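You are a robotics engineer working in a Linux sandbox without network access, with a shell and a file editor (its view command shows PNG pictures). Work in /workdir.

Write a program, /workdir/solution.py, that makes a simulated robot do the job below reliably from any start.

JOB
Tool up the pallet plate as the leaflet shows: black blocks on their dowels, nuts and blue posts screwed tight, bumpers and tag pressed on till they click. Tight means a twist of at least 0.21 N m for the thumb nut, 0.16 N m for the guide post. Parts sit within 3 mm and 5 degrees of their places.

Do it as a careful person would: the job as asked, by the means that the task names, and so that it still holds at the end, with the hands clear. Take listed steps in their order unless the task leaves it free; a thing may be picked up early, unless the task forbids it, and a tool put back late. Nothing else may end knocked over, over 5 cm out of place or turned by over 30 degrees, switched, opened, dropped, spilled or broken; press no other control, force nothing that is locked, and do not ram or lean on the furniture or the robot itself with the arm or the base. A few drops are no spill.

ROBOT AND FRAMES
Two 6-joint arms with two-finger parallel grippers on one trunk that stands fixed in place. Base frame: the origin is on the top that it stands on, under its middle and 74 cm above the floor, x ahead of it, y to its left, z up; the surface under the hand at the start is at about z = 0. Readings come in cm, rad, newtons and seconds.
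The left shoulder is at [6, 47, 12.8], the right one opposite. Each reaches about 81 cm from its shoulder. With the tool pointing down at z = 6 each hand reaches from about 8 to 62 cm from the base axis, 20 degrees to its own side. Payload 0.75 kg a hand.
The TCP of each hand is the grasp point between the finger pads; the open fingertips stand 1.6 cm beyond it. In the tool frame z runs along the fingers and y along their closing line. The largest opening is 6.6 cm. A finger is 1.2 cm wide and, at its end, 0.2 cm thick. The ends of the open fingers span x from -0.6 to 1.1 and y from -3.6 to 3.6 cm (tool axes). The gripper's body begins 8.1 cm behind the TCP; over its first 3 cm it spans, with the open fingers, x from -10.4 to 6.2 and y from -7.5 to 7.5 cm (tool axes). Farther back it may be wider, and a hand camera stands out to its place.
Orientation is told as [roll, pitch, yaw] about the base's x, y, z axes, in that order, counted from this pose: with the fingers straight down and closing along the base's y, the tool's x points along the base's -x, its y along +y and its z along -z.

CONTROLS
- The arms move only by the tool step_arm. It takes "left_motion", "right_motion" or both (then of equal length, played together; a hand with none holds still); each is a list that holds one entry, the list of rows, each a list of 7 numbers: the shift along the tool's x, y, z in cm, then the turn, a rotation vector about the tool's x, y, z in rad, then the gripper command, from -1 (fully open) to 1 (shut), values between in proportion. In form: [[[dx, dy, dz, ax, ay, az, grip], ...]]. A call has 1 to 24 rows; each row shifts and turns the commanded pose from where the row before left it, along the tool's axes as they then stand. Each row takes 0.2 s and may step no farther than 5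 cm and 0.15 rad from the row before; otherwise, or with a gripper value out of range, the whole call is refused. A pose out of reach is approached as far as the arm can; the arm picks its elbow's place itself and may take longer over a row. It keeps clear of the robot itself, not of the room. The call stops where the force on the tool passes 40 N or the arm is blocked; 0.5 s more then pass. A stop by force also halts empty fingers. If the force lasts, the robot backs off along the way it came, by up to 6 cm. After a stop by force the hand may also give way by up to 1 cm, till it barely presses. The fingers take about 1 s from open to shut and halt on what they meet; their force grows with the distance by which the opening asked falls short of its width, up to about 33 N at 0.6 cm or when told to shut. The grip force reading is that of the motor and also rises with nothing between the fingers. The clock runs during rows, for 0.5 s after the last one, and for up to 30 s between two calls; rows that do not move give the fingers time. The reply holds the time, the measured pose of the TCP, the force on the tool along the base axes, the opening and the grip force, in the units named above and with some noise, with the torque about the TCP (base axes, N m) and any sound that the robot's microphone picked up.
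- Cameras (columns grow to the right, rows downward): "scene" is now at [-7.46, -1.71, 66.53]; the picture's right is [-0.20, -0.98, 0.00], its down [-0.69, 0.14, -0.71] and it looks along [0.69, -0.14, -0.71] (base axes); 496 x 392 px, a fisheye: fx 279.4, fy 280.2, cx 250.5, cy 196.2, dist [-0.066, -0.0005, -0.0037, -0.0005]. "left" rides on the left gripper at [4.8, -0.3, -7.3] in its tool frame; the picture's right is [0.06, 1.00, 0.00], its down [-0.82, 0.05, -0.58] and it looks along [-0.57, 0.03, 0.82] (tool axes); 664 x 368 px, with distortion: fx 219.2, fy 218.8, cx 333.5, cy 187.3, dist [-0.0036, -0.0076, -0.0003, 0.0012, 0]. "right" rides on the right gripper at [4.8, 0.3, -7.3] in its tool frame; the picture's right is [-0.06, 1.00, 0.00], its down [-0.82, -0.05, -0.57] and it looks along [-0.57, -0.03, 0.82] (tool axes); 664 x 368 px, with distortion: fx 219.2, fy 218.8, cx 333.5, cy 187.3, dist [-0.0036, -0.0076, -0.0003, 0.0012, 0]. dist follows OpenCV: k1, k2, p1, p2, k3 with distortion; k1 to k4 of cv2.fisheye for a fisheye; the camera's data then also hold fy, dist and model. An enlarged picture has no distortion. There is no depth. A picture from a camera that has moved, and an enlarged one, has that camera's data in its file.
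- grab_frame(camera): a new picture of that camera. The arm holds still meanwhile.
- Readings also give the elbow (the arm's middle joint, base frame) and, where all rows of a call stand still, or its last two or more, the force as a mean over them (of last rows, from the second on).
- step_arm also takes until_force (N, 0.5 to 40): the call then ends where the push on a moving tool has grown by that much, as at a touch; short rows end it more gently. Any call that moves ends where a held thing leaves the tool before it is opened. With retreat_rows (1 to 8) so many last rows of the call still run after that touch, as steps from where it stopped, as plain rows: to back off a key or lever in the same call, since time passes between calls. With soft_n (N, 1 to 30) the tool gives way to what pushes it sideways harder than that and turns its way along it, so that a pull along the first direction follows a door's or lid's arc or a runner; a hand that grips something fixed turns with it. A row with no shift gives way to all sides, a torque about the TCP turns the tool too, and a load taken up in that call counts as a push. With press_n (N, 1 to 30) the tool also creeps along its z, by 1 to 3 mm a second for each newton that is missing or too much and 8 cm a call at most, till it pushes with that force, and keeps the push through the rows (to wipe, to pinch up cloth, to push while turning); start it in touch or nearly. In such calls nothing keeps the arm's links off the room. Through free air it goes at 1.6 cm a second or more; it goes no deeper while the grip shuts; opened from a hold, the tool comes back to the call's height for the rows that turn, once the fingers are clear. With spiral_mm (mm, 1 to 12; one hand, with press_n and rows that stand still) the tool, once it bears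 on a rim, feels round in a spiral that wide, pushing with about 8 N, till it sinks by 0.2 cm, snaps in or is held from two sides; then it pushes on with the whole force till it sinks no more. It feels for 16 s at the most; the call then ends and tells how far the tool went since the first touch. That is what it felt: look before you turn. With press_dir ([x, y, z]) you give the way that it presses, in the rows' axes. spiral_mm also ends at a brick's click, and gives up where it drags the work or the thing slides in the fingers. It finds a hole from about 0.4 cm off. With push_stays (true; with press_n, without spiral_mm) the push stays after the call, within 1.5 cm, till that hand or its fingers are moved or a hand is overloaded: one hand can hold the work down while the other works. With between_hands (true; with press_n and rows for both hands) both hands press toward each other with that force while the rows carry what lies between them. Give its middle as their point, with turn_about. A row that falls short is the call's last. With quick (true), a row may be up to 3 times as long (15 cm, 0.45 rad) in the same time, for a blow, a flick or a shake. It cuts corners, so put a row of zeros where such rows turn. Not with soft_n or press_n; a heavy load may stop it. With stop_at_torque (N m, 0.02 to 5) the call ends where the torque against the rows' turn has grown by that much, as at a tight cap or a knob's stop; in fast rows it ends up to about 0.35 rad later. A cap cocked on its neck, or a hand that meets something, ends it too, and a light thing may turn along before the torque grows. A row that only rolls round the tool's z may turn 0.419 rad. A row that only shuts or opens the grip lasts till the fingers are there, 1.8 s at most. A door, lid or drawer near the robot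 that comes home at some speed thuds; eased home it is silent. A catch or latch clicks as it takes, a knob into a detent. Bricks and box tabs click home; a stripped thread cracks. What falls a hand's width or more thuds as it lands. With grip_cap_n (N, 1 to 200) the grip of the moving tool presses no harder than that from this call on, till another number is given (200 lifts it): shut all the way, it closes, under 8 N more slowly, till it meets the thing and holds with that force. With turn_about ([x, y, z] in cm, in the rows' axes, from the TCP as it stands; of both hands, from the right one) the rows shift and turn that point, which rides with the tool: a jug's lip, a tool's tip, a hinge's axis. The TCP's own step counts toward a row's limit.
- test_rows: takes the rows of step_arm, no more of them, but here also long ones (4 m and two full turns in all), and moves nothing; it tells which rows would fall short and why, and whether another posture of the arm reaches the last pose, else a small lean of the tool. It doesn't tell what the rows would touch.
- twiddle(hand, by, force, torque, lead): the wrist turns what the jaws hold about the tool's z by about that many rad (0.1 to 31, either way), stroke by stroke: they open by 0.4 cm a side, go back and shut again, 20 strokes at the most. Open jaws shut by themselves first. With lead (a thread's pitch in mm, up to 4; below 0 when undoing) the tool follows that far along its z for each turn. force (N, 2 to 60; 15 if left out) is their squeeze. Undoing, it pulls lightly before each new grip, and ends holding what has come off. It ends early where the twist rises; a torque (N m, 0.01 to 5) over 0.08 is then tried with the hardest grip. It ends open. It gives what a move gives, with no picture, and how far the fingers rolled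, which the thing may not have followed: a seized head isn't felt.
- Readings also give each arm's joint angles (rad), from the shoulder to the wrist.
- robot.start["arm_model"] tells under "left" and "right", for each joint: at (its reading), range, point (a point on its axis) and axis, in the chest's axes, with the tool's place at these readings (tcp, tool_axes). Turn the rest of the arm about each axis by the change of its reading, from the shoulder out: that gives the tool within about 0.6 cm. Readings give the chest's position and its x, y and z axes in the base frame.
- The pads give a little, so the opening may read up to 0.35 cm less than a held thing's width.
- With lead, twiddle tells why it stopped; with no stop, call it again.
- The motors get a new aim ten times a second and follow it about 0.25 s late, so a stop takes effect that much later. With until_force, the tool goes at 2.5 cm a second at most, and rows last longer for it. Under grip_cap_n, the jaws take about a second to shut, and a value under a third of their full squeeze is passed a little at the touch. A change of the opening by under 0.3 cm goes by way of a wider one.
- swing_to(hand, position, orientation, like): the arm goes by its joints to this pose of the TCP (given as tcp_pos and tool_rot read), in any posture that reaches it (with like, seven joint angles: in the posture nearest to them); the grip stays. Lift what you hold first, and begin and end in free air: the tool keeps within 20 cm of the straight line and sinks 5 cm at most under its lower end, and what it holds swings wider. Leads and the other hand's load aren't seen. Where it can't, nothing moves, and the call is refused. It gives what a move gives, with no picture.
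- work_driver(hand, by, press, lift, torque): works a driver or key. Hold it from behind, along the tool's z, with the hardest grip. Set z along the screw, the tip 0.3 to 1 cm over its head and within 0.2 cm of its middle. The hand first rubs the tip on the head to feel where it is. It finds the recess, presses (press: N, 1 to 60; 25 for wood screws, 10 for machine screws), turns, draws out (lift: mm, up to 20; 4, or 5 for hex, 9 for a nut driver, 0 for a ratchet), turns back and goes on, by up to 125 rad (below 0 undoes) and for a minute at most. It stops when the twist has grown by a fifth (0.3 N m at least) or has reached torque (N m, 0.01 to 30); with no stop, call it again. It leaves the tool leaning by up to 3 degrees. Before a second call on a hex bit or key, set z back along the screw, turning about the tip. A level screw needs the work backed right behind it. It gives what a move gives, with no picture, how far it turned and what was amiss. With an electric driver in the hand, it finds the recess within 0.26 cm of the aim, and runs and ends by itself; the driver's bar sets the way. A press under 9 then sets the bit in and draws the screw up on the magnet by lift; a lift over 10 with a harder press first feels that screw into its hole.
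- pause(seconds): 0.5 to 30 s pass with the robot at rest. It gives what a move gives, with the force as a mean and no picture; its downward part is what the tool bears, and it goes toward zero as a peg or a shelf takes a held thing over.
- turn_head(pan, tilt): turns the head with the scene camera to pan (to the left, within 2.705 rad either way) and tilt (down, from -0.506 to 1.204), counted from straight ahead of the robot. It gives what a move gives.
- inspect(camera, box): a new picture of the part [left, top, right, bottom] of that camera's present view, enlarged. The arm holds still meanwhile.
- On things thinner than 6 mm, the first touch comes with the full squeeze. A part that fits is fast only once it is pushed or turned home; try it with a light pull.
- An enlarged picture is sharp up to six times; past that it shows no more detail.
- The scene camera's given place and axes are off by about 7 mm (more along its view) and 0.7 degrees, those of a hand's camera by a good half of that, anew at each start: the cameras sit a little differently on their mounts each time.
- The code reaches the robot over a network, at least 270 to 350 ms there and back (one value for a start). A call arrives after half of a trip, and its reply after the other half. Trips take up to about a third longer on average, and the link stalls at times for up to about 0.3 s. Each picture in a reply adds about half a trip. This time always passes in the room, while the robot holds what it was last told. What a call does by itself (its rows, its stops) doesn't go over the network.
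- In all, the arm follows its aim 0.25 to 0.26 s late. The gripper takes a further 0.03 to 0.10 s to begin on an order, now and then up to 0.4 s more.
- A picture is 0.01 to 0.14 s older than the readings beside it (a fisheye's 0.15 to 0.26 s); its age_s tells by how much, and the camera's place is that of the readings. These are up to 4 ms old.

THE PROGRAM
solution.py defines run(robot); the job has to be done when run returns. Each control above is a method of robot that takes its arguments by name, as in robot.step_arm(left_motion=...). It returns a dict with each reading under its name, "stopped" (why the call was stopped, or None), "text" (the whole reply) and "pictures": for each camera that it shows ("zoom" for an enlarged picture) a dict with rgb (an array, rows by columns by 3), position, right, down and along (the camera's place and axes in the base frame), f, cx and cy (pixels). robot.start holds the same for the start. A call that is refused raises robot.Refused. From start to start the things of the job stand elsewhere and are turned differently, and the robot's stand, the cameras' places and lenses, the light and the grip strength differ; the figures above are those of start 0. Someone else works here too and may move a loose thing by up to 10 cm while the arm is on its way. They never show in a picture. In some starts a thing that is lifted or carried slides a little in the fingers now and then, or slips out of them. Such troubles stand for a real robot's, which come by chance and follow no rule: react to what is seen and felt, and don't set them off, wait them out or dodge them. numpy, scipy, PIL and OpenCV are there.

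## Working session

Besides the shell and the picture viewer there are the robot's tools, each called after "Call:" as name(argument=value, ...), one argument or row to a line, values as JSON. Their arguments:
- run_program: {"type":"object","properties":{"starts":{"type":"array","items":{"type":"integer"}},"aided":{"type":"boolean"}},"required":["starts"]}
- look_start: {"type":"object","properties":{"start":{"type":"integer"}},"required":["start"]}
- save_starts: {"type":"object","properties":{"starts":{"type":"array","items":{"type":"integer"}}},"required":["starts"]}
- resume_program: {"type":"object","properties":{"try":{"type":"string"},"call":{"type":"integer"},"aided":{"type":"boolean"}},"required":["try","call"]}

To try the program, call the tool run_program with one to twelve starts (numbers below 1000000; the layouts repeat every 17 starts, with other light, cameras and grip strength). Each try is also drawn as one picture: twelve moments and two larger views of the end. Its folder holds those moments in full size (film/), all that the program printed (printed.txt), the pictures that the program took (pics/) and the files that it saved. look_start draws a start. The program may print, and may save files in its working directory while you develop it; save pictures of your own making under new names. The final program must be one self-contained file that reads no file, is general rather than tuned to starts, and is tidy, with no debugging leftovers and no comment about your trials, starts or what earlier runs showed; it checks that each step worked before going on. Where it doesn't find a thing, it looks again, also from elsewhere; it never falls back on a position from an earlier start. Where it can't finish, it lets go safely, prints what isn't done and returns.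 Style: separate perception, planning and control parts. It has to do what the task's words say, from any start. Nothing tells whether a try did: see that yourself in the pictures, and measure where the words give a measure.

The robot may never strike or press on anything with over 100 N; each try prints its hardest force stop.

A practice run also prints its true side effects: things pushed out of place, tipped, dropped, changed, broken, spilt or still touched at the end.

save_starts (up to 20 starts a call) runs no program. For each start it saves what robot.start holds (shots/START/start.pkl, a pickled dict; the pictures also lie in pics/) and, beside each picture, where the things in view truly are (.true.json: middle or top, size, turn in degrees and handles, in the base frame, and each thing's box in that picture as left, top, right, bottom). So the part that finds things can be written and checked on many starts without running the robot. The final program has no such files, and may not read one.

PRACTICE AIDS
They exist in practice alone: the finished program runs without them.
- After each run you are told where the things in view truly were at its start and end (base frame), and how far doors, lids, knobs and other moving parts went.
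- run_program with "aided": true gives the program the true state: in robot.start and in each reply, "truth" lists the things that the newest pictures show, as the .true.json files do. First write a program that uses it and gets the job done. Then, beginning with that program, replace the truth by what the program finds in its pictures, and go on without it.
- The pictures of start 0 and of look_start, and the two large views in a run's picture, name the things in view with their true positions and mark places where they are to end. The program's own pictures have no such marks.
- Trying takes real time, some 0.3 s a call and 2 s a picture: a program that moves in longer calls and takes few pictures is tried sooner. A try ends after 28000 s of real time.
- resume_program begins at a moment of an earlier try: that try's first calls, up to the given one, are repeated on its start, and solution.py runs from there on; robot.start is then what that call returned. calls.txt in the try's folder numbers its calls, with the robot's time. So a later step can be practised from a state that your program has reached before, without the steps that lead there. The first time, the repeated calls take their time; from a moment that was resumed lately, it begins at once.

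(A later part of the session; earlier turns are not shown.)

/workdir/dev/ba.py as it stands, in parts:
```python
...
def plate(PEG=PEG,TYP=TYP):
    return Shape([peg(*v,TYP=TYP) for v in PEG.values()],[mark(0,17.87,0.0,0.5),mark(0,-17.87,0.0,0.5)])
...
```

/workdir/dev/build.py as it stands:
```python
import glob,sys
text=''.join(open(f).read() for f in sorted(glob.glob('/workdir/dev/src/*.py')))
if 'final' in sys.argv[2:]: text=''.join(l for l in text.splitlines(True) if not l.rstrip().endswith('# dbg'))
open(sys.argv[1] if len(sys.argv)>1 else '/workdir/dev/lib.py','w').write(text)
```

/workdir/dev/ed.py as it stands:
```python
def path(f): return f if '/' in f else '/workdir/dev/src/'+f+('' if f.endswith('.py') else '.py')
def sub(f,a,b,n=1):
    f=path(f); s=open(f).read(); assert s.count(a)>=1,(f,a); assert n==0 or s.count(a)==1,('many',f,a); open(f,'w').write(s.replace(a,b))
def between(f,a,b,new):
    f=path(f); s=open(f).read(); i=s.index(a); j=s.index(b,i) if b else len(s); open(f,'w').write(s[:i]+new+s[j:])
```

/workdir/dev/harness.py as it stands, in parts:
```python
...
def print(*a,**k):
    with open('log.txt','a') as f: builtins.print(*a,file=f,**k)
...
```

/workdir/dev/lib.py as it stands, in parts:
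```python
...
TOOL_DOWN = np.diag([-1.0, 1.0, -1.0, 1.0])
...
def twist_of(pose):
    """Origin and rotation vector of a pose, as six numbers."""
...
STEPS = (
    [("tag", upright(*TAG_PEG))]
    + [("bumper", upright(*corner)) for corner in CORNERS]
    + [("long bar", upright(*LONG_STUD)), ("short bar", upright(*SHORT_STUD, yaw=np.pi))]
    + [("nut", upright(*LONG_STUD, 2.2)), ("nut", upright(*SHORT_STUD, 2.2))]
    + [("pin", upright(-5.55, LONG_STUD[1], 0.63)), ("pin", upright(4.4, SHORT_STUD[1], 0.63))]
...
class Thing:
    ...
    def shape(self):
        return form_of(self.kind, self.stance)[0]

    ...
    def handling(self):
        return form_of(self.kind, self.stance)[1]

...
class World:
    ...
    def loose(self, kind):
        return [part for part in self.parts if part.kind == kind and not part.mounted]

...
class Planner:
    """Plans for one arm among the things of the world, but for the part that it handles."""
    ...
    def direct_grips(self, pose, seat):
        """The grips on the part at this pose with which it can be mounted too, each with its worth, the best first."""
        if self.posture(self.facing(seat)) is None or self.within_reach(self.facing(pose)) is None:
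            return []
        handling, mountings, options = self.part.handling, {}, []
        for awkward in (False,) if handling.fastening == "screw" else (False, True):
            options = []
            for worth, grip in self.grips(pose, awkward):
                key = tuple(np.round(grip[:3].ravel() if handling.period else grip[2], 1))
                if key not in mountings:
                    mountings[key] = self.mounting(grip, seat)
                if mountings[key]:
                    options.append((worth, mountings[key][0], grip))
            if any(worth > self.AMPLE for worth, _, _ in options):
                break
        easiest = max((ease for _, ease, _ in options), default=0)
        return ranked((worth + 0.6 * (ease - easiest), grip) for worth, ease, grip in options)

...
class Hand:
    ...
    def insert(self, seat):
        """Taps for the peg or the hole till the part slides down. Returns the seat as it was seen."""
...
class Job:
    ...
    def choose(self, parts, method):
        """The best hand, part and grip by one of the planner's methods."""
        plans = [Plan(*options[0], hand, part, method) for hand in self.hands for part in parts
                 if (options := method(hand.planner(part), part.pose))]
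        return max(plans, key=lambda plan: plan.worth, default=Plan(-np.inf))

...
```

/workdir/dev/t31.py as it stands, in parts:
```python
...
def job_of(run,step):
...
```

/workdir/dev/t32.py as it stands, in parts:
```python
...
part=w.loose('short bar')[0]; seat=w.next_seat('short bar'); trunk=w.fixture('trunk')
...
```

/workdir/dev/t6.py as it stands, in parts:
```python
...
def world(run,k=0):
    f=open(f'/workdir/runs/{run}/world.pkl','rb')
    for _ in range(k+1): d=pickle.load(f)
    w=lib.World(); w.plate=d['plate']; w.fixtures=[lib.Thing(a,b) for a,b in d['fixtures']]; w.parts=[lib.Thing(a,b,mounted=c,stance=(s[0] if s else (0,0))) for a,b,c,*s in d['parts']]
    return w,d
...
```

View /workdir/view/m.png

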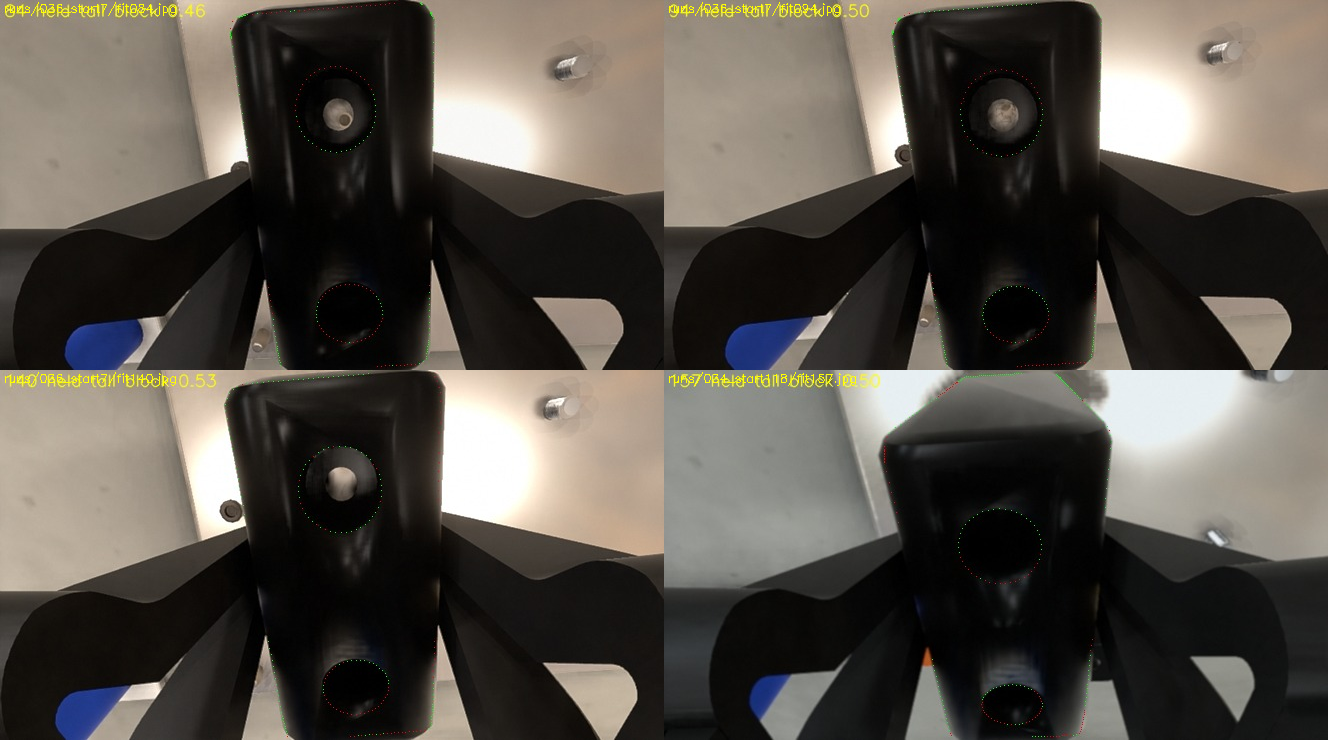

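```bash
cd /workdir && python3 - <<'EOF'
import sys; sys.path.insert(0,'dev')
from ed import *
sub('55_plan','''        """The grips on the part at this pose with which it can be mounted too, each with its worth, the best first."""
''','''        """The grips on the part at this pose with which it can be mounted too, each with its worth, the best
        first. A screwed part needs a straight grip; so does a tall one, or its top hides its foot from the camera."""
''')
sub('55_plan','''        for awkward in (False,) if handling.fastening == "screw" else (False, True):
''','''        for awkward in (False,) if handling.fastening == "screw" or self.part.shape.height > 8 else (False, True):
''')
EOF
python3 dev/build.py; cat dev/t32.py | head -40
```

```text
from t31 import *
job=job_of('030_start14',6); w=job.world
part=w.loose('short bar')[0]; seat=w.next_seat('short bar'); trunk=w.fixture('trunk')
print(part.place)
for dx in (-0.6,-0.3,0,0.3,0.6,0.9,1.15,1.4,1.6):
  for dy in (0,):
    trunk.pose=upright(-1.14+dx,0.47+dy)
    o=job.choose([part],partial(Planner.onward_grips,seat=seat)); r=job.choose([part],Planner.any_grips)
    def d(p):
        if p.grip is None: return None
        pl=p.hand.planner(part)
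        return p.hand.arm.hand,round(p.worth,2),twist_of(p.grip@TOOL_DOWN),'room',round(pl.room(part.pose@p.grip,opening_for(part.shape,p.grip),pl.backed_off),2)
    print(dx,dy,d(o),'|',d(r))
```

```bash
cd /workdir && cat dev/t31.py | head -30; cat > dev/t37.py <<'EOF'
from t31 import *
import glob, pickle, time
seen=set()
for f in sorted(glob.glob('runs/0[23]?_start*/world.pkl'),reverse=True):
    run=f.split('/')[1]; lay=int(run.split('start')[1])%17
    if lay in seen or run[:3] in ('035','036'): continue
    try: job=job_of(run,0)
    except Exception as e: continue
    w=job.world
    if not w.loose('tall block'): continue
    seen.add(lay)
    for kind,place in STEPS[:13]:
        if w.loose(kind):
            p=w.loose(kind)[0]; p.pose=w.plate@place; p.mounted=True
    part=w.loose('tall block')[0]; seat=w.plate@STEPS[13][1]
    o=job.choose([part],partial(Planner.onward_grips,seat=seat)); r=job.choose([part],Planner.any_grips)
    d=lambda p: None if p.grip is None else (p.hand.arm.hand,round(float(p.worth),2),twist_of(p.grip@TOOL_DOWN).round(1))
    print(lay,run,part.place.round(),d(o),'|',d(r),'RELAY' if o.worth<0.3 and r.worth>o.worth+1 else '')
EOF
python3 dev/t37.py 2>&1 | sort -n | cut -c1-200
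```

```text
import sys,glob,pickle,time,re
sys.path.insert(0,'dev')
import lib,numpy as np,cv2
from lib import *
np.set_printoptions(precision=2,suppress=True,linewidth=170)
def loadall(f):
    out=[]
    with open(f,'rb') as h:
        while True:
            try: out.append(pickle.load(h))
            except Exception: break
    return out
class R: pass
def job_of(run,step):
    s=int(run.split('start')[1])
    r=R(); f=f'shots/{s}/start.pkl'
    import os
    r.start=pickle.load(open(f if os.path.exists(f) else 'shots/0/start.pkl','rb'))
    job=Job(r); w=job.world
    d=[d for d in loadall(f'runs/{run}/world.pkl') if sum(p[2] for p in d['parts'])==step][0]
    w.plate=d['plate']; w.parts=[Thing(p[0],p[1],mounted=p[2],stance=p[3] if len(p)>3 else UPRIGHT) for p in d['parts']]
    w.fixtures=[Thing(*f) for f in d['fixtures']]
    for h,v in zip(job.hands,d['cal']): h.arm.calibration.values=v
    return job
if __name__=='__main__':
    for f in sorted(glob.glob('runs/0[23]*/world.pkl')):
        ds=loadall(f)
        if not ds or len(ds[-1]['cal'][0])!=20 or ds[-1]['plate'] is None: continue
        d=ds[-1]; P=d['plate']
        true=upright(min((24.55,29.55),key=lambda x:abs(x-P[0,3])),5*round(P[1,3]/5),PLATE_TOP)
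0 027_start0 [ 15. -20.   0.] ('right', 2.13, array([0. , 0. , 7.2, 0. , 0. , 0. ])) | ('right', 2.13, array([0. , 0. , 7.2, 0. , 0. , 0. ])) 
1 029_start1 [ 20. -41.   0.] ('right', 1.92, array([0. , 0. , 7.2, 0. , 0. , 0. ])) | ('right', 1.92, array([0. , 0. , 7.2, 0. , 0. , 0. ])) 
2 030_start2 [ 13. -25.   0.] ('right', 2.0, array([0. , 0. , 7.2, 0. , 0. , 0. ])) | ('right', 2.0, array([0. , 0. , 7.2, 0. , 0. , 0. ])) 
3 030_start3 [ 15. -15.   0.] ('right', 2.13, array([0. , 0. , 7.2, 0. , 0. , 0. ])) | ('right', 2.13, array([0. , 0. , 7.2, 0. , 0. , 0. ])) 
4 029_start4 [ 26. -38.   0.] ('right', 2.03, array([0. , 0. , 7.2, 0. , 0. , 0. ])) | ('right', 2.03, array([0. , 0. , 7.2, 0. , 0. , 0. ])) 
5 029_start5 [ 52. -36.   0.] ('right', 2.0, array([0. , 0. , 7.2, 0. , 0. , 3.1])) | ('right', 2.0, array([0. , 0. , 7.2, 0. , 0. , 3.1])) 
6 030_start6 [ 47. -25.   0.] ('right', 1.41, array([0. , 0. , 7.2, 0. , 0. , 0. ])) | ('right', 1.41, array([0. , 0. , 7.2, 0. , 0. , 0. ])) 
7 030_start7 [  3. -31.   0.] ('right', -0.19, array([0. , 0. , 7.2, 0. , 0. , 0. ])) | ('right', -0.01, array([0.1, 0. , 7.2, 0. , 0.1, 0. ])) 
8 034_start110 [ 39. -24.   0.] ('right', 2.02, array([0. , 0. , 7.2, 0. , 0. , 0. ])) | ('right', 2.02, array([0. , 0. , 7.2, 0. , 0. , 0. ])) 
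9 029_start9 [ 12. -19.   0.] ('right', 2.0, array([0. , 0. , 7.2, 0. , 0. , 3.1])) | ('right', 2.0, array([0. , 0. , 7.2, 0. , 0. , 3.1])) 
10 030_start10 [ 44. -27.   0.] ('right', 0.49, array([0. , 0. , 7.2, 0. , 0. , 3.1])) | ('right', 1.54, array([0.3, 0. , 7.2, 0. , 0.4, 0. ])) 
11 029_start28 [ 55. -29.   0.] ('right', 1.49, array([0. , 0. , 7.2, 0. , 0. , 3.1])) | ('right', 1.49, array([0. , 0. , 7.2, 0. , 0. , 3.1])) 
12 030_start29 [ 6. -9.  0.] ('right', 1.35, array([0. , 0. , 7.2, 0. , 0. , 3.1])) | ('right', 1.35, array([0. , 0. , 7.2, 0. , 0. , 3.1])) 
13 030_start13 [ 39. -38.   0.] ('right', 1.93, array([0. , 0. , 7.2, 0. , 0. , 3.1])) | ('right', 1.93, array([0. , 0. , 7.2, 0. , 0. , 3.1])) 
14 034_start48 [ 11. -15.   0.] ('right', 2.11, array([0. , 0. , 7.2, 0. , 0. , 0. ])) | ('right', 2.11, array([0. , 0. , 7.2, 0. , 0. , 0. ])) 
15 030_start15 [12.  0.  0.] ('right', 2.12, array([0. , 0. , 7.2, 0. , 0. , 0. ])) | ('left', 2.15, array([0. , 0. , 7.2, 0. , 0. , 3.1])) 
16 034_start118 [ 50. -28.   0.] ('right', 2.12, array([0. , 0. , 7.2, 0. , 0. , 0. ])) | ('right', 2.12, array([0. , 0. , 7.2, 0. , 0. , 0. ])) 
```

```bash
cd /workdir && python3 dev/build.py solution.py final && python3 -m py_compile solution.py && python3 dev/unused.py solution.py; awk 'length>120' solution.py | wc -l; grep -n "dbg\|open(\|pickle\|truth" solution.py; cp solution.py dev/final_037.py; rm -rf dev/src_037; cp -r dev/src dev/src_037
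```

```text
unused local outline eye
unused local outline pixels
unused local outline focal
2772 lines; longest 120 ; over 120: 0
2328 print(f"The {part.kind} is tightened to {self.screw(seen):.2f} N m.")
2341 print(f"The {part.kind} {'has clicked home' if clicked_home else 'is in its place'}.")
2724 print(f"A setback: {trouble}.")
2767 print(f"Not done: {', '.join(kind for kind, _ in undone)}.")
2769 print(f"Mounted, but not seen in place at the end: {', '.join(part.kind for part in job.unseen)}.")
2771 print("The plate is tooled up, and all parts are seen in their places.")
0
```

Call:
run_program(
  starts=[122,123,124,125,126,127,128,129,130,131,132,133],
)

```text
start 122: the program ran to its end; ended at 1446 s after 855 calls; force stops 0; side effects: none; picture: runs/037_start122/film.png
truly, at the start (base frame, cm): long nest bar middle [22.5, 34.7, 1.1], turned -38.0 degrees; low stop block middle [37.1, -45.0, 1.8], turned -91.0 degrees; short nest bar middle [23.3, 55.1, 1.1], turned 77.0 degrees; locating pin middle [32.3, 33.6, 2.2], turned 93.0 degrees; low stop block middle [30.8, -22.8, 1.8], turned 54.0 degrees; tall rest block middle [14.5, -15.0, 4.8], turned 63.0 degrees; thumb nut middle [50.4, 26.7, 0.8], turned -136.0 degrees; thumb nut middle [7.4, 28.4, 0.8], turned 105.0 degrees; guide post middle [37.5, -20.4, 7.7], turned -90.0 degrees; guide post middle [37.5, -27.6, 7.7], turned -90.0 degrees; corner bumper middle [10.7, 2.9, 1.0], turned -133.0 degrees; corner bumper middle [10.8, -30.4, 1.0], turned -123.0 degrees; corner bumper middle [25.1, -25.7, 1.0], turned 132.0 degrees; corner bumper middle [18.9, -42.2, 1.0], turned -147.0 degrees; data tag middle [52.9, 40.2, 0.6], turned 159.0 degrees; stock box middle [66.0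, 52.6, 9.0], turned -87.0 degrees
truly, at the end (base frame, cm): long nest bar middle [29.5, 17.2, 2.3], turned -90.0 degrees; locating pin middle [33.9, 9.8, 4.0], turned 142.0 degrees; low stop block middle [37.1, -5.5, 3.0], turned -90.0 degrees; short nest bar middle [29.5, 9.8, 2.3], turned -90.0 degrees; locating pin middle [24.0, 17.2, 4.0], turned 48.0 degrees; low stop block middle [21.9, -5.5, 3.0], turned -90.0 degrees; tall rest block middle [29.5, -7.5, 6.0], turned 0.0 degrees; thumb nut middle [29.5, 9.8, 4.1], turned -125.0 degrees; thumb nut middle [29.5, 17.2, 4.1], turned 70.0 degrees; guide post middle [26.2, 1.5, 8.1], turned 16.0 degrees; guide post middle [32.8, 1.5, 8.1], turned -118.0 degrees; corner bumper middle [37.9, 22.4, 2.2], turned 152.0 degrees; corner bumper middle [37.9, -12.4, 2.2], turned -153.0 degrees; corner bumper middle [21.1, 22.4, 2.2], turned -77.0 degrees; corner bumper middle [21.1, -12.4, 2.2], turned 153.0 degrees; data tag middle [21.6, 5.3, 1.8], turned 25.0 degrees
The tag has clicked home.
The bumper has clicked home.
The bumper has clicked home.
The bumper has clicked home.
The bumper has clicked home.
The long bar is in its place.
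The short bar is in its place.
The nut is tightened to 0.30 N m.
The nut is in its place.
A setback: the arm was stopped in row 8 (left hand): the held thing left the tool; the commanded pose is now the measured one.
The nut is tightened to 0.39 N m.
The nut is in its place.
The pin is in its place.
The pin is in its place.
The low block is in its place.
The low block is in its place.
The tall block is in its place.
The post is tightened to 0.33 N m.
The post is in its place.
The post is tightened to 0.29 N m.
The post is in its place.
The plate is tooled up, and all parts are seen in their places.

start 123: the program ran to its end; ended at 1353 s after 810 calls; force stops 0; side effects: none; picture: runs/037_start123/film.png
truly, at the start (base frame, cm): long nest bar middle [22.1, 35.2, 1.1], turned 0.0 degrees; low stop block middle [9.7, -1.4, 1.8], turned -167.0 degrees; short nest bar middle [23.5, 51.2, 1.1], turned -122.0 degrees; locating pin middle [47.6, 35.7, 2.2], turned -56.0 degrees; low stop block middle [17.0, -21.6, 1.8], turned 55.0 degrees; tall rest block middle [26.2, -39.0, 4.8], turned 92.0 degrees; thumb nut middle [43.2, 25.5, 0.8], turned -156.0 degrees; thumb nut middle [33.1, 54.6, 0.8], turned 135.0 degrees; guide post middle [37.5, -20.4, 7.7], turned -90.0 degrees; guide post middle [37.5, -27.6, 7.7], turned -90.0 degrees; corner bumper middle [44.2, -32.9, 1.0], turned 93.0 degrees; corner bumper middle [20.0, -31.9, 1.0], turned -138.0 degrees; corner bumper middle [24.6, -26.2, 1.0], turned 126.0 degrees; corner bumper middle [11.9, -36.5, 1.0], turned -12.0 degrees; data tag middle [42.1, 50.7, 0.6], turned 29.0 degrees; leaflet middle [56.5, -3.5, 13.3], turned -84.0 degrees
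truly, at the end (base frame, cm): long nest bar middle [29.5, 17.2, 2.3], turned -90.0 degrees; locating pin middle [33.9, 9.8, 4.0], turned 164.0 degrees; low stop block middle [21.9, -5.5, 3.0], turned -90.0 degrees; short nest bar middle [29.5, 9.8, 2.3], turned -90.0 degrees; locating pin middle [24.0, 17.2, 4.0], turned -84.0 degrees; low stop block middle [37.1, -5.5, 3.0], turned 90.0 degrees; tall rest block middle [29.5, -7.5, 6.0], turned 0.0 degrees; thumb nut middle [29.5, 9.8, 4.1], turned 150.0 degrees; thumb nut middle [29.5, 17.2, 4.1], turned 8.0 degrees; guide post middle [26.2, 1.5, 8.1], turned 15.0 degrees; guide post middle [32.8, 1.5, 8.1], turned -112.0 degrees; corner bumper middle [37.9, -12.4, 2.2], turned 153.0 degrees; corner bumper middle [37.9, 22.4, 2.2], turned 133.0 degrees; corner bumper middle [21.1, 22.4, 2.2], turned 12.0 degrees; corner bumper middle [21.1, -12.4, 2.2], turned 33.0 degrees; data tag middle [21.6, 5.3, 1.8], turned -149.0 degrees
The tag has clicked home.
A setback: it is not where it was seen.
The bumper has clicked home.
The bumper has clicked home.
The bumper has clicked home.
The bumper has clicked home.
The long bar is in its place.
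The short bar is in its place.
The nut is tightened to 0.31 N m.
The nut is in its place.
The nut is tightened to 0.33 N m.
The nut is in its place.
The pin is in its place.
The pin is in its place.
The low block is in its place.
The low block is in its place.
The tall block is in its place.
The post is tightened to 0.22 N m.
The post is in its place.
The post is tightened to 0.54 N m.
The post is in its place.
The plate is tooled up, and all parts are seen in their places.

start 124: the program ran to its end; ended at 1456 s after 852 calls; force stops 0; side effects: none; picture: runs/037_start124/film.png
truly, at the start (base frame, cm): long nest bar middle [6.5, 14.7, 1.1], turned 94.0 degrees; locating pin middle [43.4, 17.9, 2.2], turned 127.0 degrees; low stop block middle [10.1, -11.9, 1.8], turned -147.0 degrees; short nest bar middle [16.5, 34.7, 1.1], turned -137.0 degrees; locating pin middle [24.8, 29.9, 2.2], turned -108.0 degrees; low stop block middle [42.3, -9.2, 1.8], turned -10.0 degrees; tall rest block middle [51.8, -34.8, 4.8], turned -71.0 degrees; thumb nut middle [26.4, 48.1, 0.8], turned 75.0 degrees; thumb nut middle [49.4, 44.3, 0.8], turned -61.0 degrees; guide post middle [37.5, -20.4, 7.7], turned -90.0 degrees; guide post middle [37.5, -27.6, 7.7], turned -90.0 degrees; corner bumper middle [21.0, -36.4, 1.0], turned 66.0 degrees; corner bumper middle [25.9, -42.4, 1.0], turned 37.0 degrees; corner bumper middle [37.4, -34.5, 1.0], turned -169.0 degrees; corner bumper middle [43.7, -49.3, 1.0], turned 66.0 degrees; data tag middle [47.6, 30.1, 0.6], turned 5.0 degrees
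truly, at the end (base frame, cm): long nest bar middle [29.5, 17.3, 2.3], turned -90.0 degrees; locating pin middle [33.9, 9.9, 4.0], turned -53.0 degrees; low stop block middle [37.1, -5.5, 3.0], turned -90.0 degrees; short nest bar middle [29.5, 9.8, 2.3], turned -90.0 degrees; locating pin middle [24.0, 17.3, 4.0], turned -136.0 degrees; low stop block middle [21.9, -5.5, 3.0], turned -90.0 degrees; tall rest block middle [29.5, -7.5, 6.0], turned 0.0 degrees; thumb nut middle [29.5, 17.2, 4.1], turned -38.0 degrees; thumb nut middle [29.5, 9.8, 4.1], turned -72.0 degrees; guide post middle [26.2, 1.5, 8.1], turned -118.0 degrees; guide post middle [32.8, 1.5, 8.1], turned -119.0 degrees; corner bumper middle [37.9, 22.4, 2.2], turned 25.0 degrees; corner bumper middle [21.1, 22.4, 2.2], turned -59.0 degrees; corner bumper middle [21.1, -12.4, 2.2], turned -122.0 degrees; corner bumper middle [37.9, -12.4, 2.2], turned 130.0 degrees; data tag middle [21.6, 5.3, 1.8], turned -175.0 degrees
The tag has clicked home.
A setback: it is not where it was seen.
The bumper has clicked home.
The bumper has clicked home.
The bumper has clicked home.
The bumper has clicked home.
The long bar is in its place.
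The short bar is in its place.
The nut is tightened to 0.32 N m.
The nut is in its place.
The nut is tightened to 0.51 N m.
The nut is in its place.
The pin is in its place.
The pin is in its place.
The low block is in its place.
The low block is in its place.
A setback: the arm was stopped in row 8 (right hand): the held thing left the tool; the commanded pose is now the measured one.
The tall block is in its place.
The post is tightened to 0.33 N m.
The post is in its place.
The post is tightened to 0.30 N m.
The post is in its place.
The plate is tooled up, and all parts are seen in their places.

start 125: the program ran to its end; ended at 1739 s after 1068 calls; force stops 0; side effects: none; picture: runs/037_start125/film.png
truly, at the start (base frame, cm): long nest bar middle [22.8, 50.3, 1.1], turned 32.0 degrees; locating pin middle [20.7, 38.2, 2.2], turned 83.0 degrees; low stop block middle [27.5, -21.0, 1.8], turned -9.0 degrees; short nest bar middle [11.9, 29.7, 1.1], turned -156.0 degrees; locating pin middle [44.6, 47.0, 2.2], turned 83.0 degrees; low stop block middle [20.0, -18.5, 1.8], turned -105.0 degrees; tall rest block middle [47.4, -25.2, 4.8], turned 109.0 degrees; thumb nut middle [60.7, 30.3, 0.8], turned -142.0 degrees; thumb nut middle [39.0, 54.2, 0.8], turned -15.0 degrees; guide post middle [37.5, -20.4, 7.7], turned -90.0 degrees; guide post middle [37.5, -27.6, 7.7], turned -90.0 degrees; corner bumper middle [28.0, -29.1, 1.0], turned 176.0 degrees; corner bumper middle [41.7, -34.7, 1.0], turned 171.0 degrees; corner bumper middle [43.6, -10.2, 1.0], turned -112.0 degrees; corner bumper middle [21.5, -25.9, 1.0], turned 148.0 degrees; data tag middle [33.1, 30.8, 0.6], turned 119.0 degrees
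truly, at the end (base frame, cm): long nest bar middle [29.5, 17.2, 2.3], turned -90.0 degrees; locating pin middle [33.9, 9.8, 4.0], turned 113.0 degrees; low stop block middle [37.1, -5.5, 3.0], turned -90.0 degrees; short nest bar middle [29.5, 9.8, 2.3], turned -90.0 degrees; locating pin middle [24.0, 17.2, 4.0], turned -7.0 degrees; low stop block middle [21.9, -5.5, 3.0], turned -90.0 degrees; tall rest block middle [29.5, -7.5, 6.0], turned 0.0 degrees; thumb nut middle [29.5, 9.8, 4.1], turned -32.0 degrees; thumb nut middle [29.5, 17.2, 4.1], turned -138.0 degrees; guide post middle [26.2, 1.5, 8.1], turned -120.0 degrees; guide post middle [32.8, 1.5, 8.1], turned -120.0 degrees; corner bumper middle [21.1, 22.4, 2.2], turned -82.0 degrees; corner bumper middle [21.1, -12.4, 2.2], turned 61.0 degrees; corner bumper middle [37.9, -12.4, 2.2], turned -82.0 degrees; corner bumper middle [37.9, 22.4, 2.2], turned 70.0 degrees; data tag middle [21.6, 5.3, 1.8], turned -61.0 degrees
The tag has clicked home.
The bumper has clicked home.
The bumper has clicked home.
The bumper has clicked home.
The bumper has clicked home.
The long bar is in its place.
The short bar is in its place.
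The nut is tightened to 0.30 N m.
The nut is in its place.
A setback: the arm was stopped in row 1 (left hand): the held thing left the tool; the commanded pose is now the measured one.
The nut is tightened to 0.34 N m.
The nut is in its place.
The pin is in its place.
The pin is in its place.
The low block is in its place.
The low block is in its place.
The tall block is in its place.
The post is tightened to 0.35 N m.
The post is in its place.
The post is tightened to 0.43 N m.
The post is in its place.
The plate is tooled up, and all parts are seen in their places.

start 126: the program ran to its end; ended at 1479 s after 863 calls; force stops 0; side effects: none; picture: runs/037_start126/film.png
truly, at the start (base frame, cm): long nest bar middle [36.4, 18.6, 1.1], turned -104.0 degrees; locating pin middle [49.4, 27.2, 2.2], turned -25.0 degrees; low stop block middle [33.7, -45.3, 1.8], turned -172.0 degrees; short nest bar middle [27.6, 31.9, 1.1], turned 170.0 degrees; locating pin middle [7.3, 14.8, 2.2], turned -61.0 degrees; low stop block middle [51.3, -30.8, 1.8], turned -149.0 degrees; tall rest block middle [4.5, -31.3, 4.8], turned -153.0 degrees; thumb nut middle [18.0, 21.8, 0.8], turned 48.0 degrees; thumb nut middle [39.3, 36.4, 0.8], turned 104.0 degrees; guide post middle [37.5, -30.4, 7.7], turned -90.0 degrees; guide post middle [37.5, -37.6, 7.7], turned -90.0 degrees; corner bumper middle [45.2, -43.1, 1.0], turned 161.0 degrees; corner bumper middle [30.8, -57.4, 1.0], turned 86.0 degrees; corner bumper middle [20.3, -35.7, 1.0], turned -43.0 degrees; corner bumper middle [50.9, -23.5, 1.0], turned -74.0 degrees; data tag middle [16.2, 37.9, 0.6], turned 95.0 degrees
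truly, at the end (base frame, cm): long nest bar middle [29.5, 7.2, 2.3], turned -90.0 degrees; low stop block middle [21.9, -15.5, 3.0], turned 90.0 degrees; short nest bar middle [29.5, -0.3, 2.3], turned -91.0 degrees; locating pin middle [24.0, 7.3, 4.0], turned -93.0 degrees; low stop block middle [37.1, -15.5, 3.0], turned -90.0 degrees; tall rest block middle [29.5, -17.5, 6.0], turned -180.0 degrees; thumb nut middle [29.5, 7.2, 4.1], turned 6.0 degrees; thumb nut middle [29.5, -0.2, 4.1], turned 99.0 degrees; guide post middle [26.2, -8.5, 8.1], turned -106.0 degrees; guide post middle [32.8, -8.5, 8.1], turned -120.0 degrees; corner bumper middle [37.9, -22.4, 2.2], turned -138.0 degrees; corner bumper middle [37.9, 12.4, 2.2], turned 112.0 degrees; corner bumper middle [21.1, 12.4, 2.2], turned -177.0 degrees; corner bumper middle [21.1, -22.4, 2.2], turned 165.0 degrees; data tag middle [21.6, -4.7, 1.8], turned -40.0 degrees; stock box middle [66.0, 42.6, 9.0], turned -87.0 degrees
The tag has clicked home.
A setback: it is not where it was seen.
The bumper has clicked home.
The bumper has clicked home.
The bumper has clicked home.
The bumper has clicked home.
The long bar is in its place.
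The short bar is in its place.
The nut is tightened to 0.30 N m.
The nut is in its place.
The nut is tightened to 0.43 N m.
The nut is in its place.
The pin is in its place.
The pin is in its place.
The low block is in its place.
The low block is in its place.
A setback: it is harder to get at than it seemed.
A setback: it is harder to get at than it seemed.
The tall block is in its place.
The post is tightened to 0.40 N m.
The post is in its place.
The post is tightened to 0.54 N m.
The post is in its place.
The plate is tooled up, and all parts are seen in their places.

start 127: the program ran to its end; ended at 640 s after 358 calls; force stops 0; side effects: none; picture: runs/037_start127/film.png
truly, at the start (base frame, cm): long nest bar middle [4.8, 15.0, 1.1], turned -72.0 degrees; locating pin middle [47.1, 10.8, 2.2], turned -6.0 degrees; low stop block middle [37.2, -44.5, 1.8], turned 48.0 degrees; short nest bar middle [43.6, 33.0, 1.1], turned 10.0 degrees; locating pin middle [21.6, 25.8, 2.2], turned -12.0 degrees; low stop block middle [39.9, -33.7, 1.8], turned 44.0 degrees; tall rest block middle [39.1, -23.2, 4.8], turned 95.0 degrees; thumb nut middle [3.5, -9.8, 0.8], turned 29.0 degrees; thumb nut middle [10.9, 35.6, 0.8], turned 23.0 degrees; guide post middle [32.5, -30.4, 7.7], turned -90.0 degrees; guide post middle [32.5, -37.6, 7.7], turned -90.0 degrees; corner bumper middle [20.6, -27.5, 1.0], turned 83.0 degrees; corner bumper middle [39.1, -14.7, 1.0], turned -48.0 degrees; corner bumper middle [30.6, -51.1, 1.0], turned 43.0 degrees; corner bumper middle [5.8, -30.3, 1.0], turned 115.0 degrees; data tag middle [9.9, 25.1, 0.6], turned -132.0 degrees
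truly, at the end (base frame, cm): long nest bar middle [4.8, 15.0, 1.1], turned -72.0 degrees; locating pin middle [47.1, 10.8, 2.2], turned -6.0 degrees; low stop block middle [37.2, -44.5, 1.8], turned 48.0 degrees; short nest bar middle [43.6, 33.0, 1.1], turned 10.0 degrees; locating pin middle [21.6, 25.8, 2.2], turned -12.0 degrees; low stop block middle [39.9, -33.7, 1.8], turned 44.0 degrees; tall rest block middle [39.1, -23.2, 4.8], turned 95.0 degrees; thumb nut middle [3.5, -9.8, 0.8], turned 29.0 degrees; thumb nut middle [10.9, 35.6, 0.8], turned 23.0 degrees; guide post middle [32.5, -30.4, 7.7], turned -90.0 degrees; guide post middle [32.5, -37.6, 7.7], turned -90.0 degrees; corner bumper middle [27.8, -30.5, 1.0], turned 64.0 degrees; corner bumper middle [32.9, -22.4, 2.2], turned 27.0 degrees; corner bumper middle [32.9, 12.4, 2.2], turned -7.0 degrees; corner bumper middle [16.1, 12.4, 2.2], turned -105.0 degrees; data tag middle [16.6, -4.7, 1.8], turned 123.0 degrees
The tag has clicked home.
The bumper has clicked home.
A setback: it is not where it was seen.
The bumper has clicked home.
The bumper has clicked home.
A setback: it is not where it was seen.
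A setback: it is not where it was seen.
A setback: it is harder to get at than it seemed.
A setback: it is not where it was seen.
A setback: it is not where it was seen.
A setback: it is not where it was seen.
A setback: it is not where it was seen.
A setback: it is not where it was seen.
A setback: it is not where it was seen.
A setback: it is not where it was seen.
Not done: bumper, long bar, short bar, nut, nut, pin, pin, low block, low block, tall block, post, post.

start 128: the program ran to its end; ended at 1421 s after 890 calls; force stops 0; side effects: none; picture: runs/037_start128/film.png
truly, at the start (base frame, cm): long nest bar middle [40.3, 47.6, 1.1], turned -96.0 degrees; locating pin middle [43.3, 32.4, 2.2], turned 124.0 degrees; low stop block middle [47.2, -30.6, 1.8], turned -73.0 degrees; short nest bar middle [8.1, 30.1, 1.1], turned -73.0 degrees; locating pin middle [46.0, -3.4, 2.2], turned 77.0 degrees; low stop block middle [8.7, -33.9, 1.8], turned 16.0 degrees; tall rest block middle [12.5, -19.6, 4.8], turned -18.0 degrees; thumb nut middle [49.1, 38.6, 0.8], turned 42.0 degrees; thumb nut middle [24.2, 21.3, 0.8], turned 12.0 degrees; guide post middle [37.5, -30.4, 7.7], turned -90.0 degrees; guide post middle [37.5, -37.6, 7.7], turned -90.0 degrees; corner bumper middle [22.8, -34.3, 1.0], turned 142.0 degrees; corner bumper middle [27.9, -57.9, 1.0], turned -176.0 degrees; corner bumper middle [16.2, -38.1, 1.0], turned -42.0 degrees; corner bumper middle [17.9, -30.7, 1.0], turned 50.0 degrees; data tag middle [16.1, 37.9, 0.6], turned -122.0 degrees
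truly, at the end (base frame, cm): long nest bar middle [29.5, 7.2, 2.3], turned -90.0 degrees; locating pin middle [24.0, 7.2, 4.0], turned 19.0 degrees; low stop block middle [37.1, -15.5, 3.0], turned 90.0 degrees; short nest bar middle [29.5, -0.1, 2.3], turned -89.0 degrees; locating pin middle [33.9, 0.0, 4.0], turned 47.0 degrees; low stop block middle [21.9, -15.5, 3.0], turned -90.0 degrees; tall rest block middle [29.5, -17.5, 6.0], turned 0.0 degrees; thumb nut middle [29.5, 7.2, 4.1], turned -70.0 degrees; thumb nut middle [29.5, -0.2, 4.1], turned 22.0 degrees; guide post middle [26.2, -8.5, 8.1], turned -81.0 degrees; guide post middle [32.8, -8.5, 8.1], turned -118.0 degrees; corner bumper middle [21.1, 12.4, 2.2], turned 156.0 degrees; corner bumper middle [37.9, 12.4, 2.2], turned -26.0 degrees; corner bumper middle [21.1, -22.4, 2.2], turned -166.0 degrees; corner bumper middle [37.9, -22.4, 2.2], turned 141.0 degrees; data tag middle [21.6, -4.7, 1.8], turned 103.0 degrees
The tag is in its place.
The bumper has clicked home.
The bumper has clicked home.
The bumper has clicked home.
The bumper has clicked home.
The long bar is in its place.
The short bar is in its place.
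The nut is tightened to 0.33 N m.
The nut is in its place.
The nut is tightened to 0.31 N m.
The nut is in its place.
The pin is in its place.
The pin is in its place.
The low block is in its place.
The low block is in its place.
A setback: it has slipped in the fingers.
The tall block is in its place.
The post is tightened to 0.30 N m.
The post is in its place.
The post is tightened to 0.25 N m.
The post is in its place.
The plate is tooled up, and all parts are seen in their places.

start 129: the program ran to its end; ended at 1386 s after 853 calls; force stops 0; side effects: none; picture: runs/037_start129/film.png
truly, at the start (base frame, cm): long nest bar middle [27.7, 27.2, 1.1], turned -34.0 degrees; low stop block middle [6.2, -21.0, 1.8], turned 58.0 degrees; short nest bar middle [25.1, 42.1, 1.1], turned 89.0 degrees; locating pin middle [42.6, -3.8, 2.2], turned -24.0 degrees; low stop block middle [29.5, -36.0, 1.8], turned 48.0 degrees; tall rest block middle [43.1, -27.0, 4.8], turned -98.0 degrees; thumb nut middle [8.3, 2.0, 0.8], turned 156.0 degrees; thumb nut middle [44.1, 10.3, 0.8], turned 78.0 degrees; guide post middle [37.5, -30.4, 7.7], turned -90.0 degrees; guide post middle [37.5, -37.6, 7.7], turned -90.0 degrees; corner bumper middle [28.8, -27.6, 1.0], turned 9.0 degrees; corner bumper middle [22.3, -28.1, 1.0], turned -96.0 degrees; corner bumper middle [23.1, -54.3, 1.0], turned 63.0 degrees; corner bumper middle [22.8, -49.0, 1.0], turned 42.0 degrees; data tag middle [12.2, 27.2, 0.6], turned -24.0 degrees; leaflet middle [58.0, -6.0, 13.3], turned -91.0 degrees
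truly, at the end (base frame, cm): long nest bar middle [29.5, 7.2, 2.3], turned -90.0 degrees; locating pin middle [24.0, 7.2, 4.0], turned -140.0 degrees; low stop block middle [37.1, -15.5, 3.0], turned 90.0 degrees; short nest bar middle [29.5, -0.2, 2.3], turned -90.0 degrees; locating pin middle [33.9, -0.2, 4.0], turned 168.0 degrees; low stop block middle [21.9, -15.5, 3.0], turned 90.0 degrees; tall rest block middle [29.5, -17.5, 6.0], turned 0.0 degrees; thumb nut middle [29.5, -0.2, 4.1], turned -135.0 degrees; thumb nut middle [29.5, 7.2, 4.1], turned 147.0 degrees; guide post middle [26.2, -8.5, 8.1], turned -106.0 degrees; guide post middle [32.8, -8.5, 8.1], turned -120.0 degrees; corner bumper middle [21.1, -22.4, 2.2], turned 55.0 degrees; corner bumper middle [37.9, 12.4, 2.2], turned 139.0 degrees; corner bumper middle [21.1, 12.4, 2.2], turned -27.0 degrees; corner bumper middle [37.9, -22.4, 2.2], turned 63.0 degrees; data tag middle [21.6, -4.7, 1.8], turned -130.0 degrees
The tag has clicked home.
The bumper has clicked home.
The bumper has clicked home.
A setback: it is not where it was seen.
A setback: it cannot be brought to its seat as it is held.
A setback: it cannot be brought to its seat as it is held.
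The bumper has clicked home.
The bumper has clicked home.
The long bar is in its place.
The short bar is in its place.
The nut is tightened to 0.43 N m.
The nut is in its place.
The nut is tightened to 0.38 N m.
The nut is in its place.
The pin is in its place.
The pin is in its place.
The low block is in its place.
The low block is in its place.
The tall block is in its place.
The post is tightened to 0.36 N m.
The post is in its place.
The post is tightened to 0.35 N m.
The post is in its place.
The plate is tooled up, and all parts are seen in their places.

start 130: the program ran to its end; ended at 1270 s after 725 calls; force stops 0; side effects: none; picture: runs/037_start130/film.png
truly, at the start (base frame, cm): long nest bar middle [6.2, 30.3, 1.1], turned 49.0 degrees; locating pin middle [21.6, 51.0, 2.2], turned -143.0 degrees; low stop block middle [14.4, -1.4, 1.8], turned -159.0 degrees; short nest bar middle [32.1, 53.4, 1.1], turned 55.0 degrees; locating pin middle [42.7, 5.2, 2.2], turned -123.0 degrees; low stop block middle [27.9, -47.8, 1.8], turned -140.0 degrees; tall rest block middle [55.8, -29.7, 4.8], turned 47.0 degrees; thumb nut middle [47.5, 34.6, 0.8], turned 142.0 degrees; thumb nut middle [21.0, 45.2, 0.8], turned -20.0 degrees; guide post middle [37.5, -20.4, 7.7], turned -90.0 degrees; guide post middle [37.5, -27.6, 7.7], turned -90.0 degrees; corner bumper middle [19.2, -19.6, 1.0], turned -142.0 degrees; corner bumper middle [43.4, -29.8, 1.0], turned 59.0 degrees; corner bumper middle [13.9, -36.7, 1.0], turned 88.0 degrees; corner bumper middle [15.1, -11.7, 1.0], turned -37.0 degrees; data tag middle [29.0, 40.0, 0.6], turned -81.0 degrees
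truly, at the end (base frame, cm): long nest bar middle [29.5, 17.2, 2.3], turned -90.0 degrees; locating pin middle [24.0, 17.3, 4.0], turned 112.0 degrees; low stop block middle [21.9, -5.5, 3.0], turned -90.0 degrees; short nest bar middle [29.5, 9.8, 2.3], turned -90.0 degrees; locating pin middle [33.9, 9.8, 4.0], turned 57.0 degrees; low stop block middle [37.1, -5.5, 3.0], turned -91.0 degrees; tall rest block middle [29.5, -7.5, 6.0], turned -180.0 degrees; thumb nut middle [29.5, 17.2, 4.1], turned 63.0 degrees; thumb nut middle [29.5, 9.8, 4.1], turned -67.0 degrees; guide post middle [26.2, 1.5, 8.1], turned -120.0 degrees; guide post middle [32.8, 1.5, 8.1], turned -119.0 degrees; corner bumper middle [21.1, 22.4, 2.2], turned 127.0 degrees; corner bumper middle [37.9, -12.4, 2.2], turned 178.0 degrees; corner bumper middle [21.1, -12.4, 2.2], turned -154.0 degrees; corner bumper middle [37.9, 22.4, 2.2], turned -51.0 degrees; data tag middle [21.6, 5.3, 1.8], turned 114.0 degrees
The tag has clicked home.
The bumper has clicked home.
The bumper has clicked home.
The bumper has clicked home.
The bumper has clicked home.
A setback: it is not where it was seen.
The long bar is in its place.
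The short bar is in its place.
The nut is tightened to 0.31 N m.
The nut is in its place.
The nut is tightened to 0.33 N m.
The nut is in its place.
The pin is in its place.
The pin is in its place.
The low block is in its place.
The low block is in its place.
The tall block is in its place.
The post is tightened to 0.30 N m.
The post is in its place.
The post is tightened to 0.45 N m.
The post is in its place.
The plate is tooled up, and all parts are seen in their places.

start 131: the program ran to its end; ended at 1294 s after 780 calls; force stops 0; side effects: none; picture: runs/037_start131/film.png
truly, at the start (base frame, cm): long nest bar middle [54.4, 27.2, 1.1], turned -170.0 degrees; locating pin middle [43.2, 5.9, 2.2], turned 58.0 degrees; low stop block middle [22.3, -28.7, 1.8], turned -129.0 degrees; short nest bar middle [24.5, 34.5, 1.1], turned 8.0 degrees; locating pin middle [26.6, 20.2, 2.2], turned -38.0 degrees; low stop block middle [52.9, -41.6, 1.8], turned 163.0 degrees; tall rest block middle [6.7, -8.9, 4.8], turned 157.0 degrees; thumb nut middle [31.6, 19.1, 0.8], turned -162.0 degrees; thumb nut middle [36.9, 43.8, 0.8], turned -174.0 degrees; guide post middle [37.5, -30.4, 7.7], turned -90.0 degrees; guide post middle [37.5, -37.6, 7.7], turned -90.0 degrees; corner bumper middle [17.8, -43.4, 1.0], turned 87.0 degrees; corner bumper middle [20.2, -39.0, 1.0], turned 81.0 degrees; corner bumper middle [26.1, -43.1, 1.0], turned 177.0 degrees; corner bumper middle [43.4, -25.0, 1.0], turned -178.0 degrees; data tag middle [2.6, 10.8, 0.6], turned 66.0 degrees
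truly, at the end (base frame, cm): long nest bar middle [29.5, 7.2, 2.3], turned -90.0 degrees; locating pin middle [33.9, -0.2, 4.0], turned 72.0 degrees; low stop block middle [21.9, -15.5, 3.0], turned -90.0 degrees; short nest bar middle [29.5, -0.2, 2.3], turned -90.0 degrees; locating pin middle [24.1, 7.1, 4.0], turned -68.0 degrees; low stop block middle [37.1, -15.5, 3.0], turned -90.0 degrees; tall rest block middle [29.5, -17.5, 6.0], turned -180.0 degrees; thumb nut middle [29.5, -0.2, 4.1], turned 143.0 degrees; thumb nut middle [29.5, 7.2, 4.1], turned 71.0 degrees; guide post middle [26.2, -8.5, 8.1], turned -105.0 degrees; guide post middle [32.8, -8.5, 8.1], turned -120.0 degrees; corner bumper middle [21.1, -22.4, 2.2], turned 12.0 degrees; corner bumper middle [21.1, 12.4, 2.2], turned -41.0 degrees; corner bumper middle [37.9, 12.4, 2.2], turned -154.0 degrees; corner bumper middle [37.9, -22.4, 2.2], turned 166.0 degrees; data tag middle [21.6, -4.7, 1.8], turned -175.0 degrees
The tag has clicked home.
The bumper has clicked home.
The bumper has clicked home.
The bumper has clicked home.
The bumper has clicked home.
The long bar is in its place.
The short bar is in its place.
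The nut is tightened to 0.39 N m.
The nut is in its place.
The nut is tightened to 0.44 N m.
The nut is in its place.
The pin is in its place.
The pin is in its place.
The low block is in its place.
The low block is in its place.
The tall block is in its place.
The post is tightened to 0.44 N m.
The post is in its place.
The post is tightened to 0.52 N m.
The post is in its place.
The plate is tooled up, and all parts are seen in their places.

start 132: the program ran to its end; ended at 1722 s after 923 calls; force stops 0; side effects: none; picture: runs/037_start132/film.png
truly, at the start (base frame, cm): long nest bar middle [23.4, 30.4, 1.1], turned -81.0 degrees; low stop block middle [6.2, 9.9, 1.8], turned 172.0 degrees; short nest bar middle [53.0, 40.2, 1.1], turned 17.0 degrees; locating pin middle [21.5, 46.9, 2.2], turned 155.0 degrees; low stop block middle [20.3, -28.1, 1.8], turned 114.0 degrees; tall rest block middle [38.5, -37.0, 4.8], turned -106.0 degrees; thumb nut middle [41.1, 46.2, 0.8], turned -27.0 degrees; thumb nut middle [41.0, 27.2, 0.8], turned 2.0 degrees; guide post middle [37.5, -20.4, 7.7], turned -90.0 degrees; guide post middle [37.5, -27.6, 7.7], turned -90.0 degrees; corner bumper middle [4.3, -26.3, 1.0], turned -169.0 degrees; corner bumper middle [26.0, -26.0, 1.0], turned 108.0 degrees; corner bumper middle [13.0, -32.4, 1.0], turned 32.0 degrees; corner bumper middle [25.1, -20.3, 1.0], turned 13.0 degrees; data tag middle [22.6, 37.7, 0.6], turned 80.0 degrees; leaflet middle [57.5, -0.3, 13.3], turned -87.0 degrees
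truly, at the end (base frame, cm): long nest bar middle [29.5, 17.2, 2.3], turned -90.0 degrees; locating pin middle [33.9, 9.6, 4.0], turned 148.0 degrees; low stop block middle [21.9, -5.5, 3.0], turned -90.0 degrees; short nest bar middle [29.5, 9.7, 2.3], turned -91.0 degrees; locating pin middle [24.0, 17.3, 4.0], turned 41.0 degrees; low stop block middle [37.1, -5.5, 3.0], turned 90.0 degrees; tall rest block middle [29.5, -7.5, 6.0], turned 0.0 degrees; thumb nut middle [29.5, 17.2, 4.1], turned -142.0 degrees; thumb nut middle [29.5, 9.8, 4.1], turned -100.0 degrees; guide post middle [26.2, 1.5, 8.1], turned 15.0 degrees; guide post middle [32.8, 1.5, 8.1], turned -115.0 degrees; corner bumper middle [21.1, 22.4, 2.2], turned -24.0 degrees; corner bumper middle [37.9, -12.4, 2.2], turned -12.0 degrees; corner bumper middle [37.9, 22.4, 2.2], turned -11.0 degrees; corner bumper middle [21.1, -12.4, 2.2], turned 6.0 degrees; data tag middle [21.6, 5.3, 1.8], turned -55.0 degrees
The tag has clicked home.
The bumper has clicked home.
The bumper has clicked home.
A setback: it is not where it was seen.
The bumper has clicked home.
The bumper has clicked home.
The long bar is in its place.
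The short bar is in its place.
The nut is tightened to 0.40 N m.
The nut is in its place.
A setback: the arm was stopped in row 9 (left hand): the held thing left the tool; the commanded pose is now the measured one.
A setback: it has left the fingers.
The nut is tightened to 0.35 N m.
The nut is in its place.
The pin is in its place.
The pin is in its place.
The low block is in its place.
The low block is in its place.
The tall block is in its place.
The post is tightened to 0.34 N m.
The post is in its place.
The post is tightened to 0.37 N m.
The post is in its place.
The plate is tooled up, and all parts are seen in their places.

start 133: the program ran to its end; ended at 1274 s after 771 calls; force stops 0; side effects: none; picture: runs/037_start133/film.png
truly, at the start (base frame, cm): long nest bar middle [16.3, 22.5, 1.1], turned -161.0 degrees; locating pin middle [29.0, 20.4, 2.2], turned 150.0 degrees; low stop block middle [33.6, -44.4, 1.8], turned 127.0 degrees; short nest bar middle [9.5, 2.7, 1.1], turned 10.0 degrees; locating pin middle [32.4, 21.8, 2.2], turned -82.0 degrees; low stop block middle [45.1, -46.4, 1.8], turned -22.0 degrees; tall rest block middle [10.2, -14.4, 4.8], turned 105.0 degrees; thumb nut middle [19.0, 40.2, 0.8], turned 52.0 degrees; thumb nut middle [32.7, 40.4, 0.8], turned -98.0 degrees; guide post middle [37.5, -30.4, 7.7], turned -90.0 degrees; guide post middle [37.5, -37.6, 7.7], turned -90.0 degrees; corner bumper middle [53.2, -31.1, 1.0], turned -151.0 degrees; corner bumper middle [4.7, -21.9, 1.0], turned 93.0 degrees; corner bumper middle [20.0, -31.1, 1.0], turned -34.0 degrees; corner bumper middle [20.2, -47.6, 1.0], turned -161.0 degrees; data tag middle [30.6, 29.1, 0.6], turned -99.0 degrees
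truly, at the end (base frame, cm): long nest bar middle [29.5, 7.2, 2.3], turned -90.0 degrees; locating pin middle [33.9, -0.2, 4.0], turned -164.0 degrees; low stop block middle [21.9, -15.5, 3.0], turned -90.0 degrees; short nest bar middle [29.5, -0.2, 2.3], turned -90.0 degrees; locating pin middle [24.0, 7.2, 4.0], turned -173.0 degrees; low stop block middle [37.1, -15.5, 3.0], turned 90.0 degrees; tall rest block middle [29.5, -17.5, 6.0], turned 0.0 degrees; thumb nut middle [29.5, -0.2, 4.1], turned 27.0 degrees; thumb nut middle [29.5, 7.2, 4.1], turned 170.0 degrees; guide post middle [26.2, -8.5, 8.1], turned -105.0 degrees; guide post middle [32.8, -8.5, 8.1], turned -119.0 degrees; corner bumper middle [37.9, 12.4, 2.2], turned 144.0 degrees; corner bumper middle [37.9, -22.4, 2.2], turned -27.0 degrees; corner bumper middle [21.1, 12.4, 2.2], turned 148.0 degrees; corner bumper middle [21.1, -22.4, 2.2], turned -2.0 degrees; data tag middle [21.6, -4.7, 1.8], turned 111.0 degrees
The tag has clicked home.
The bumper has clicked home.
The bumper has clicked home.
The bumper has clicked home.
The bumper has clicked home.
The long bar is in its place.
The short bar is in its place.
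The nut is tightened to 0.36 N m.
The nut is in its place.
The nut is tightened to 0.41 N m.
The nut is in its place.
The pin is in its place.
The pin is in its place.
The low block is in its place.
The low block is in its place.
The tall block is in its place.
The post is tightened to 0.34 N m.
The post is in its place.
The post is tightened to 0.40 N m.
The post is in its place.
The plate is tooled up, and all parts are seen in their places.
```

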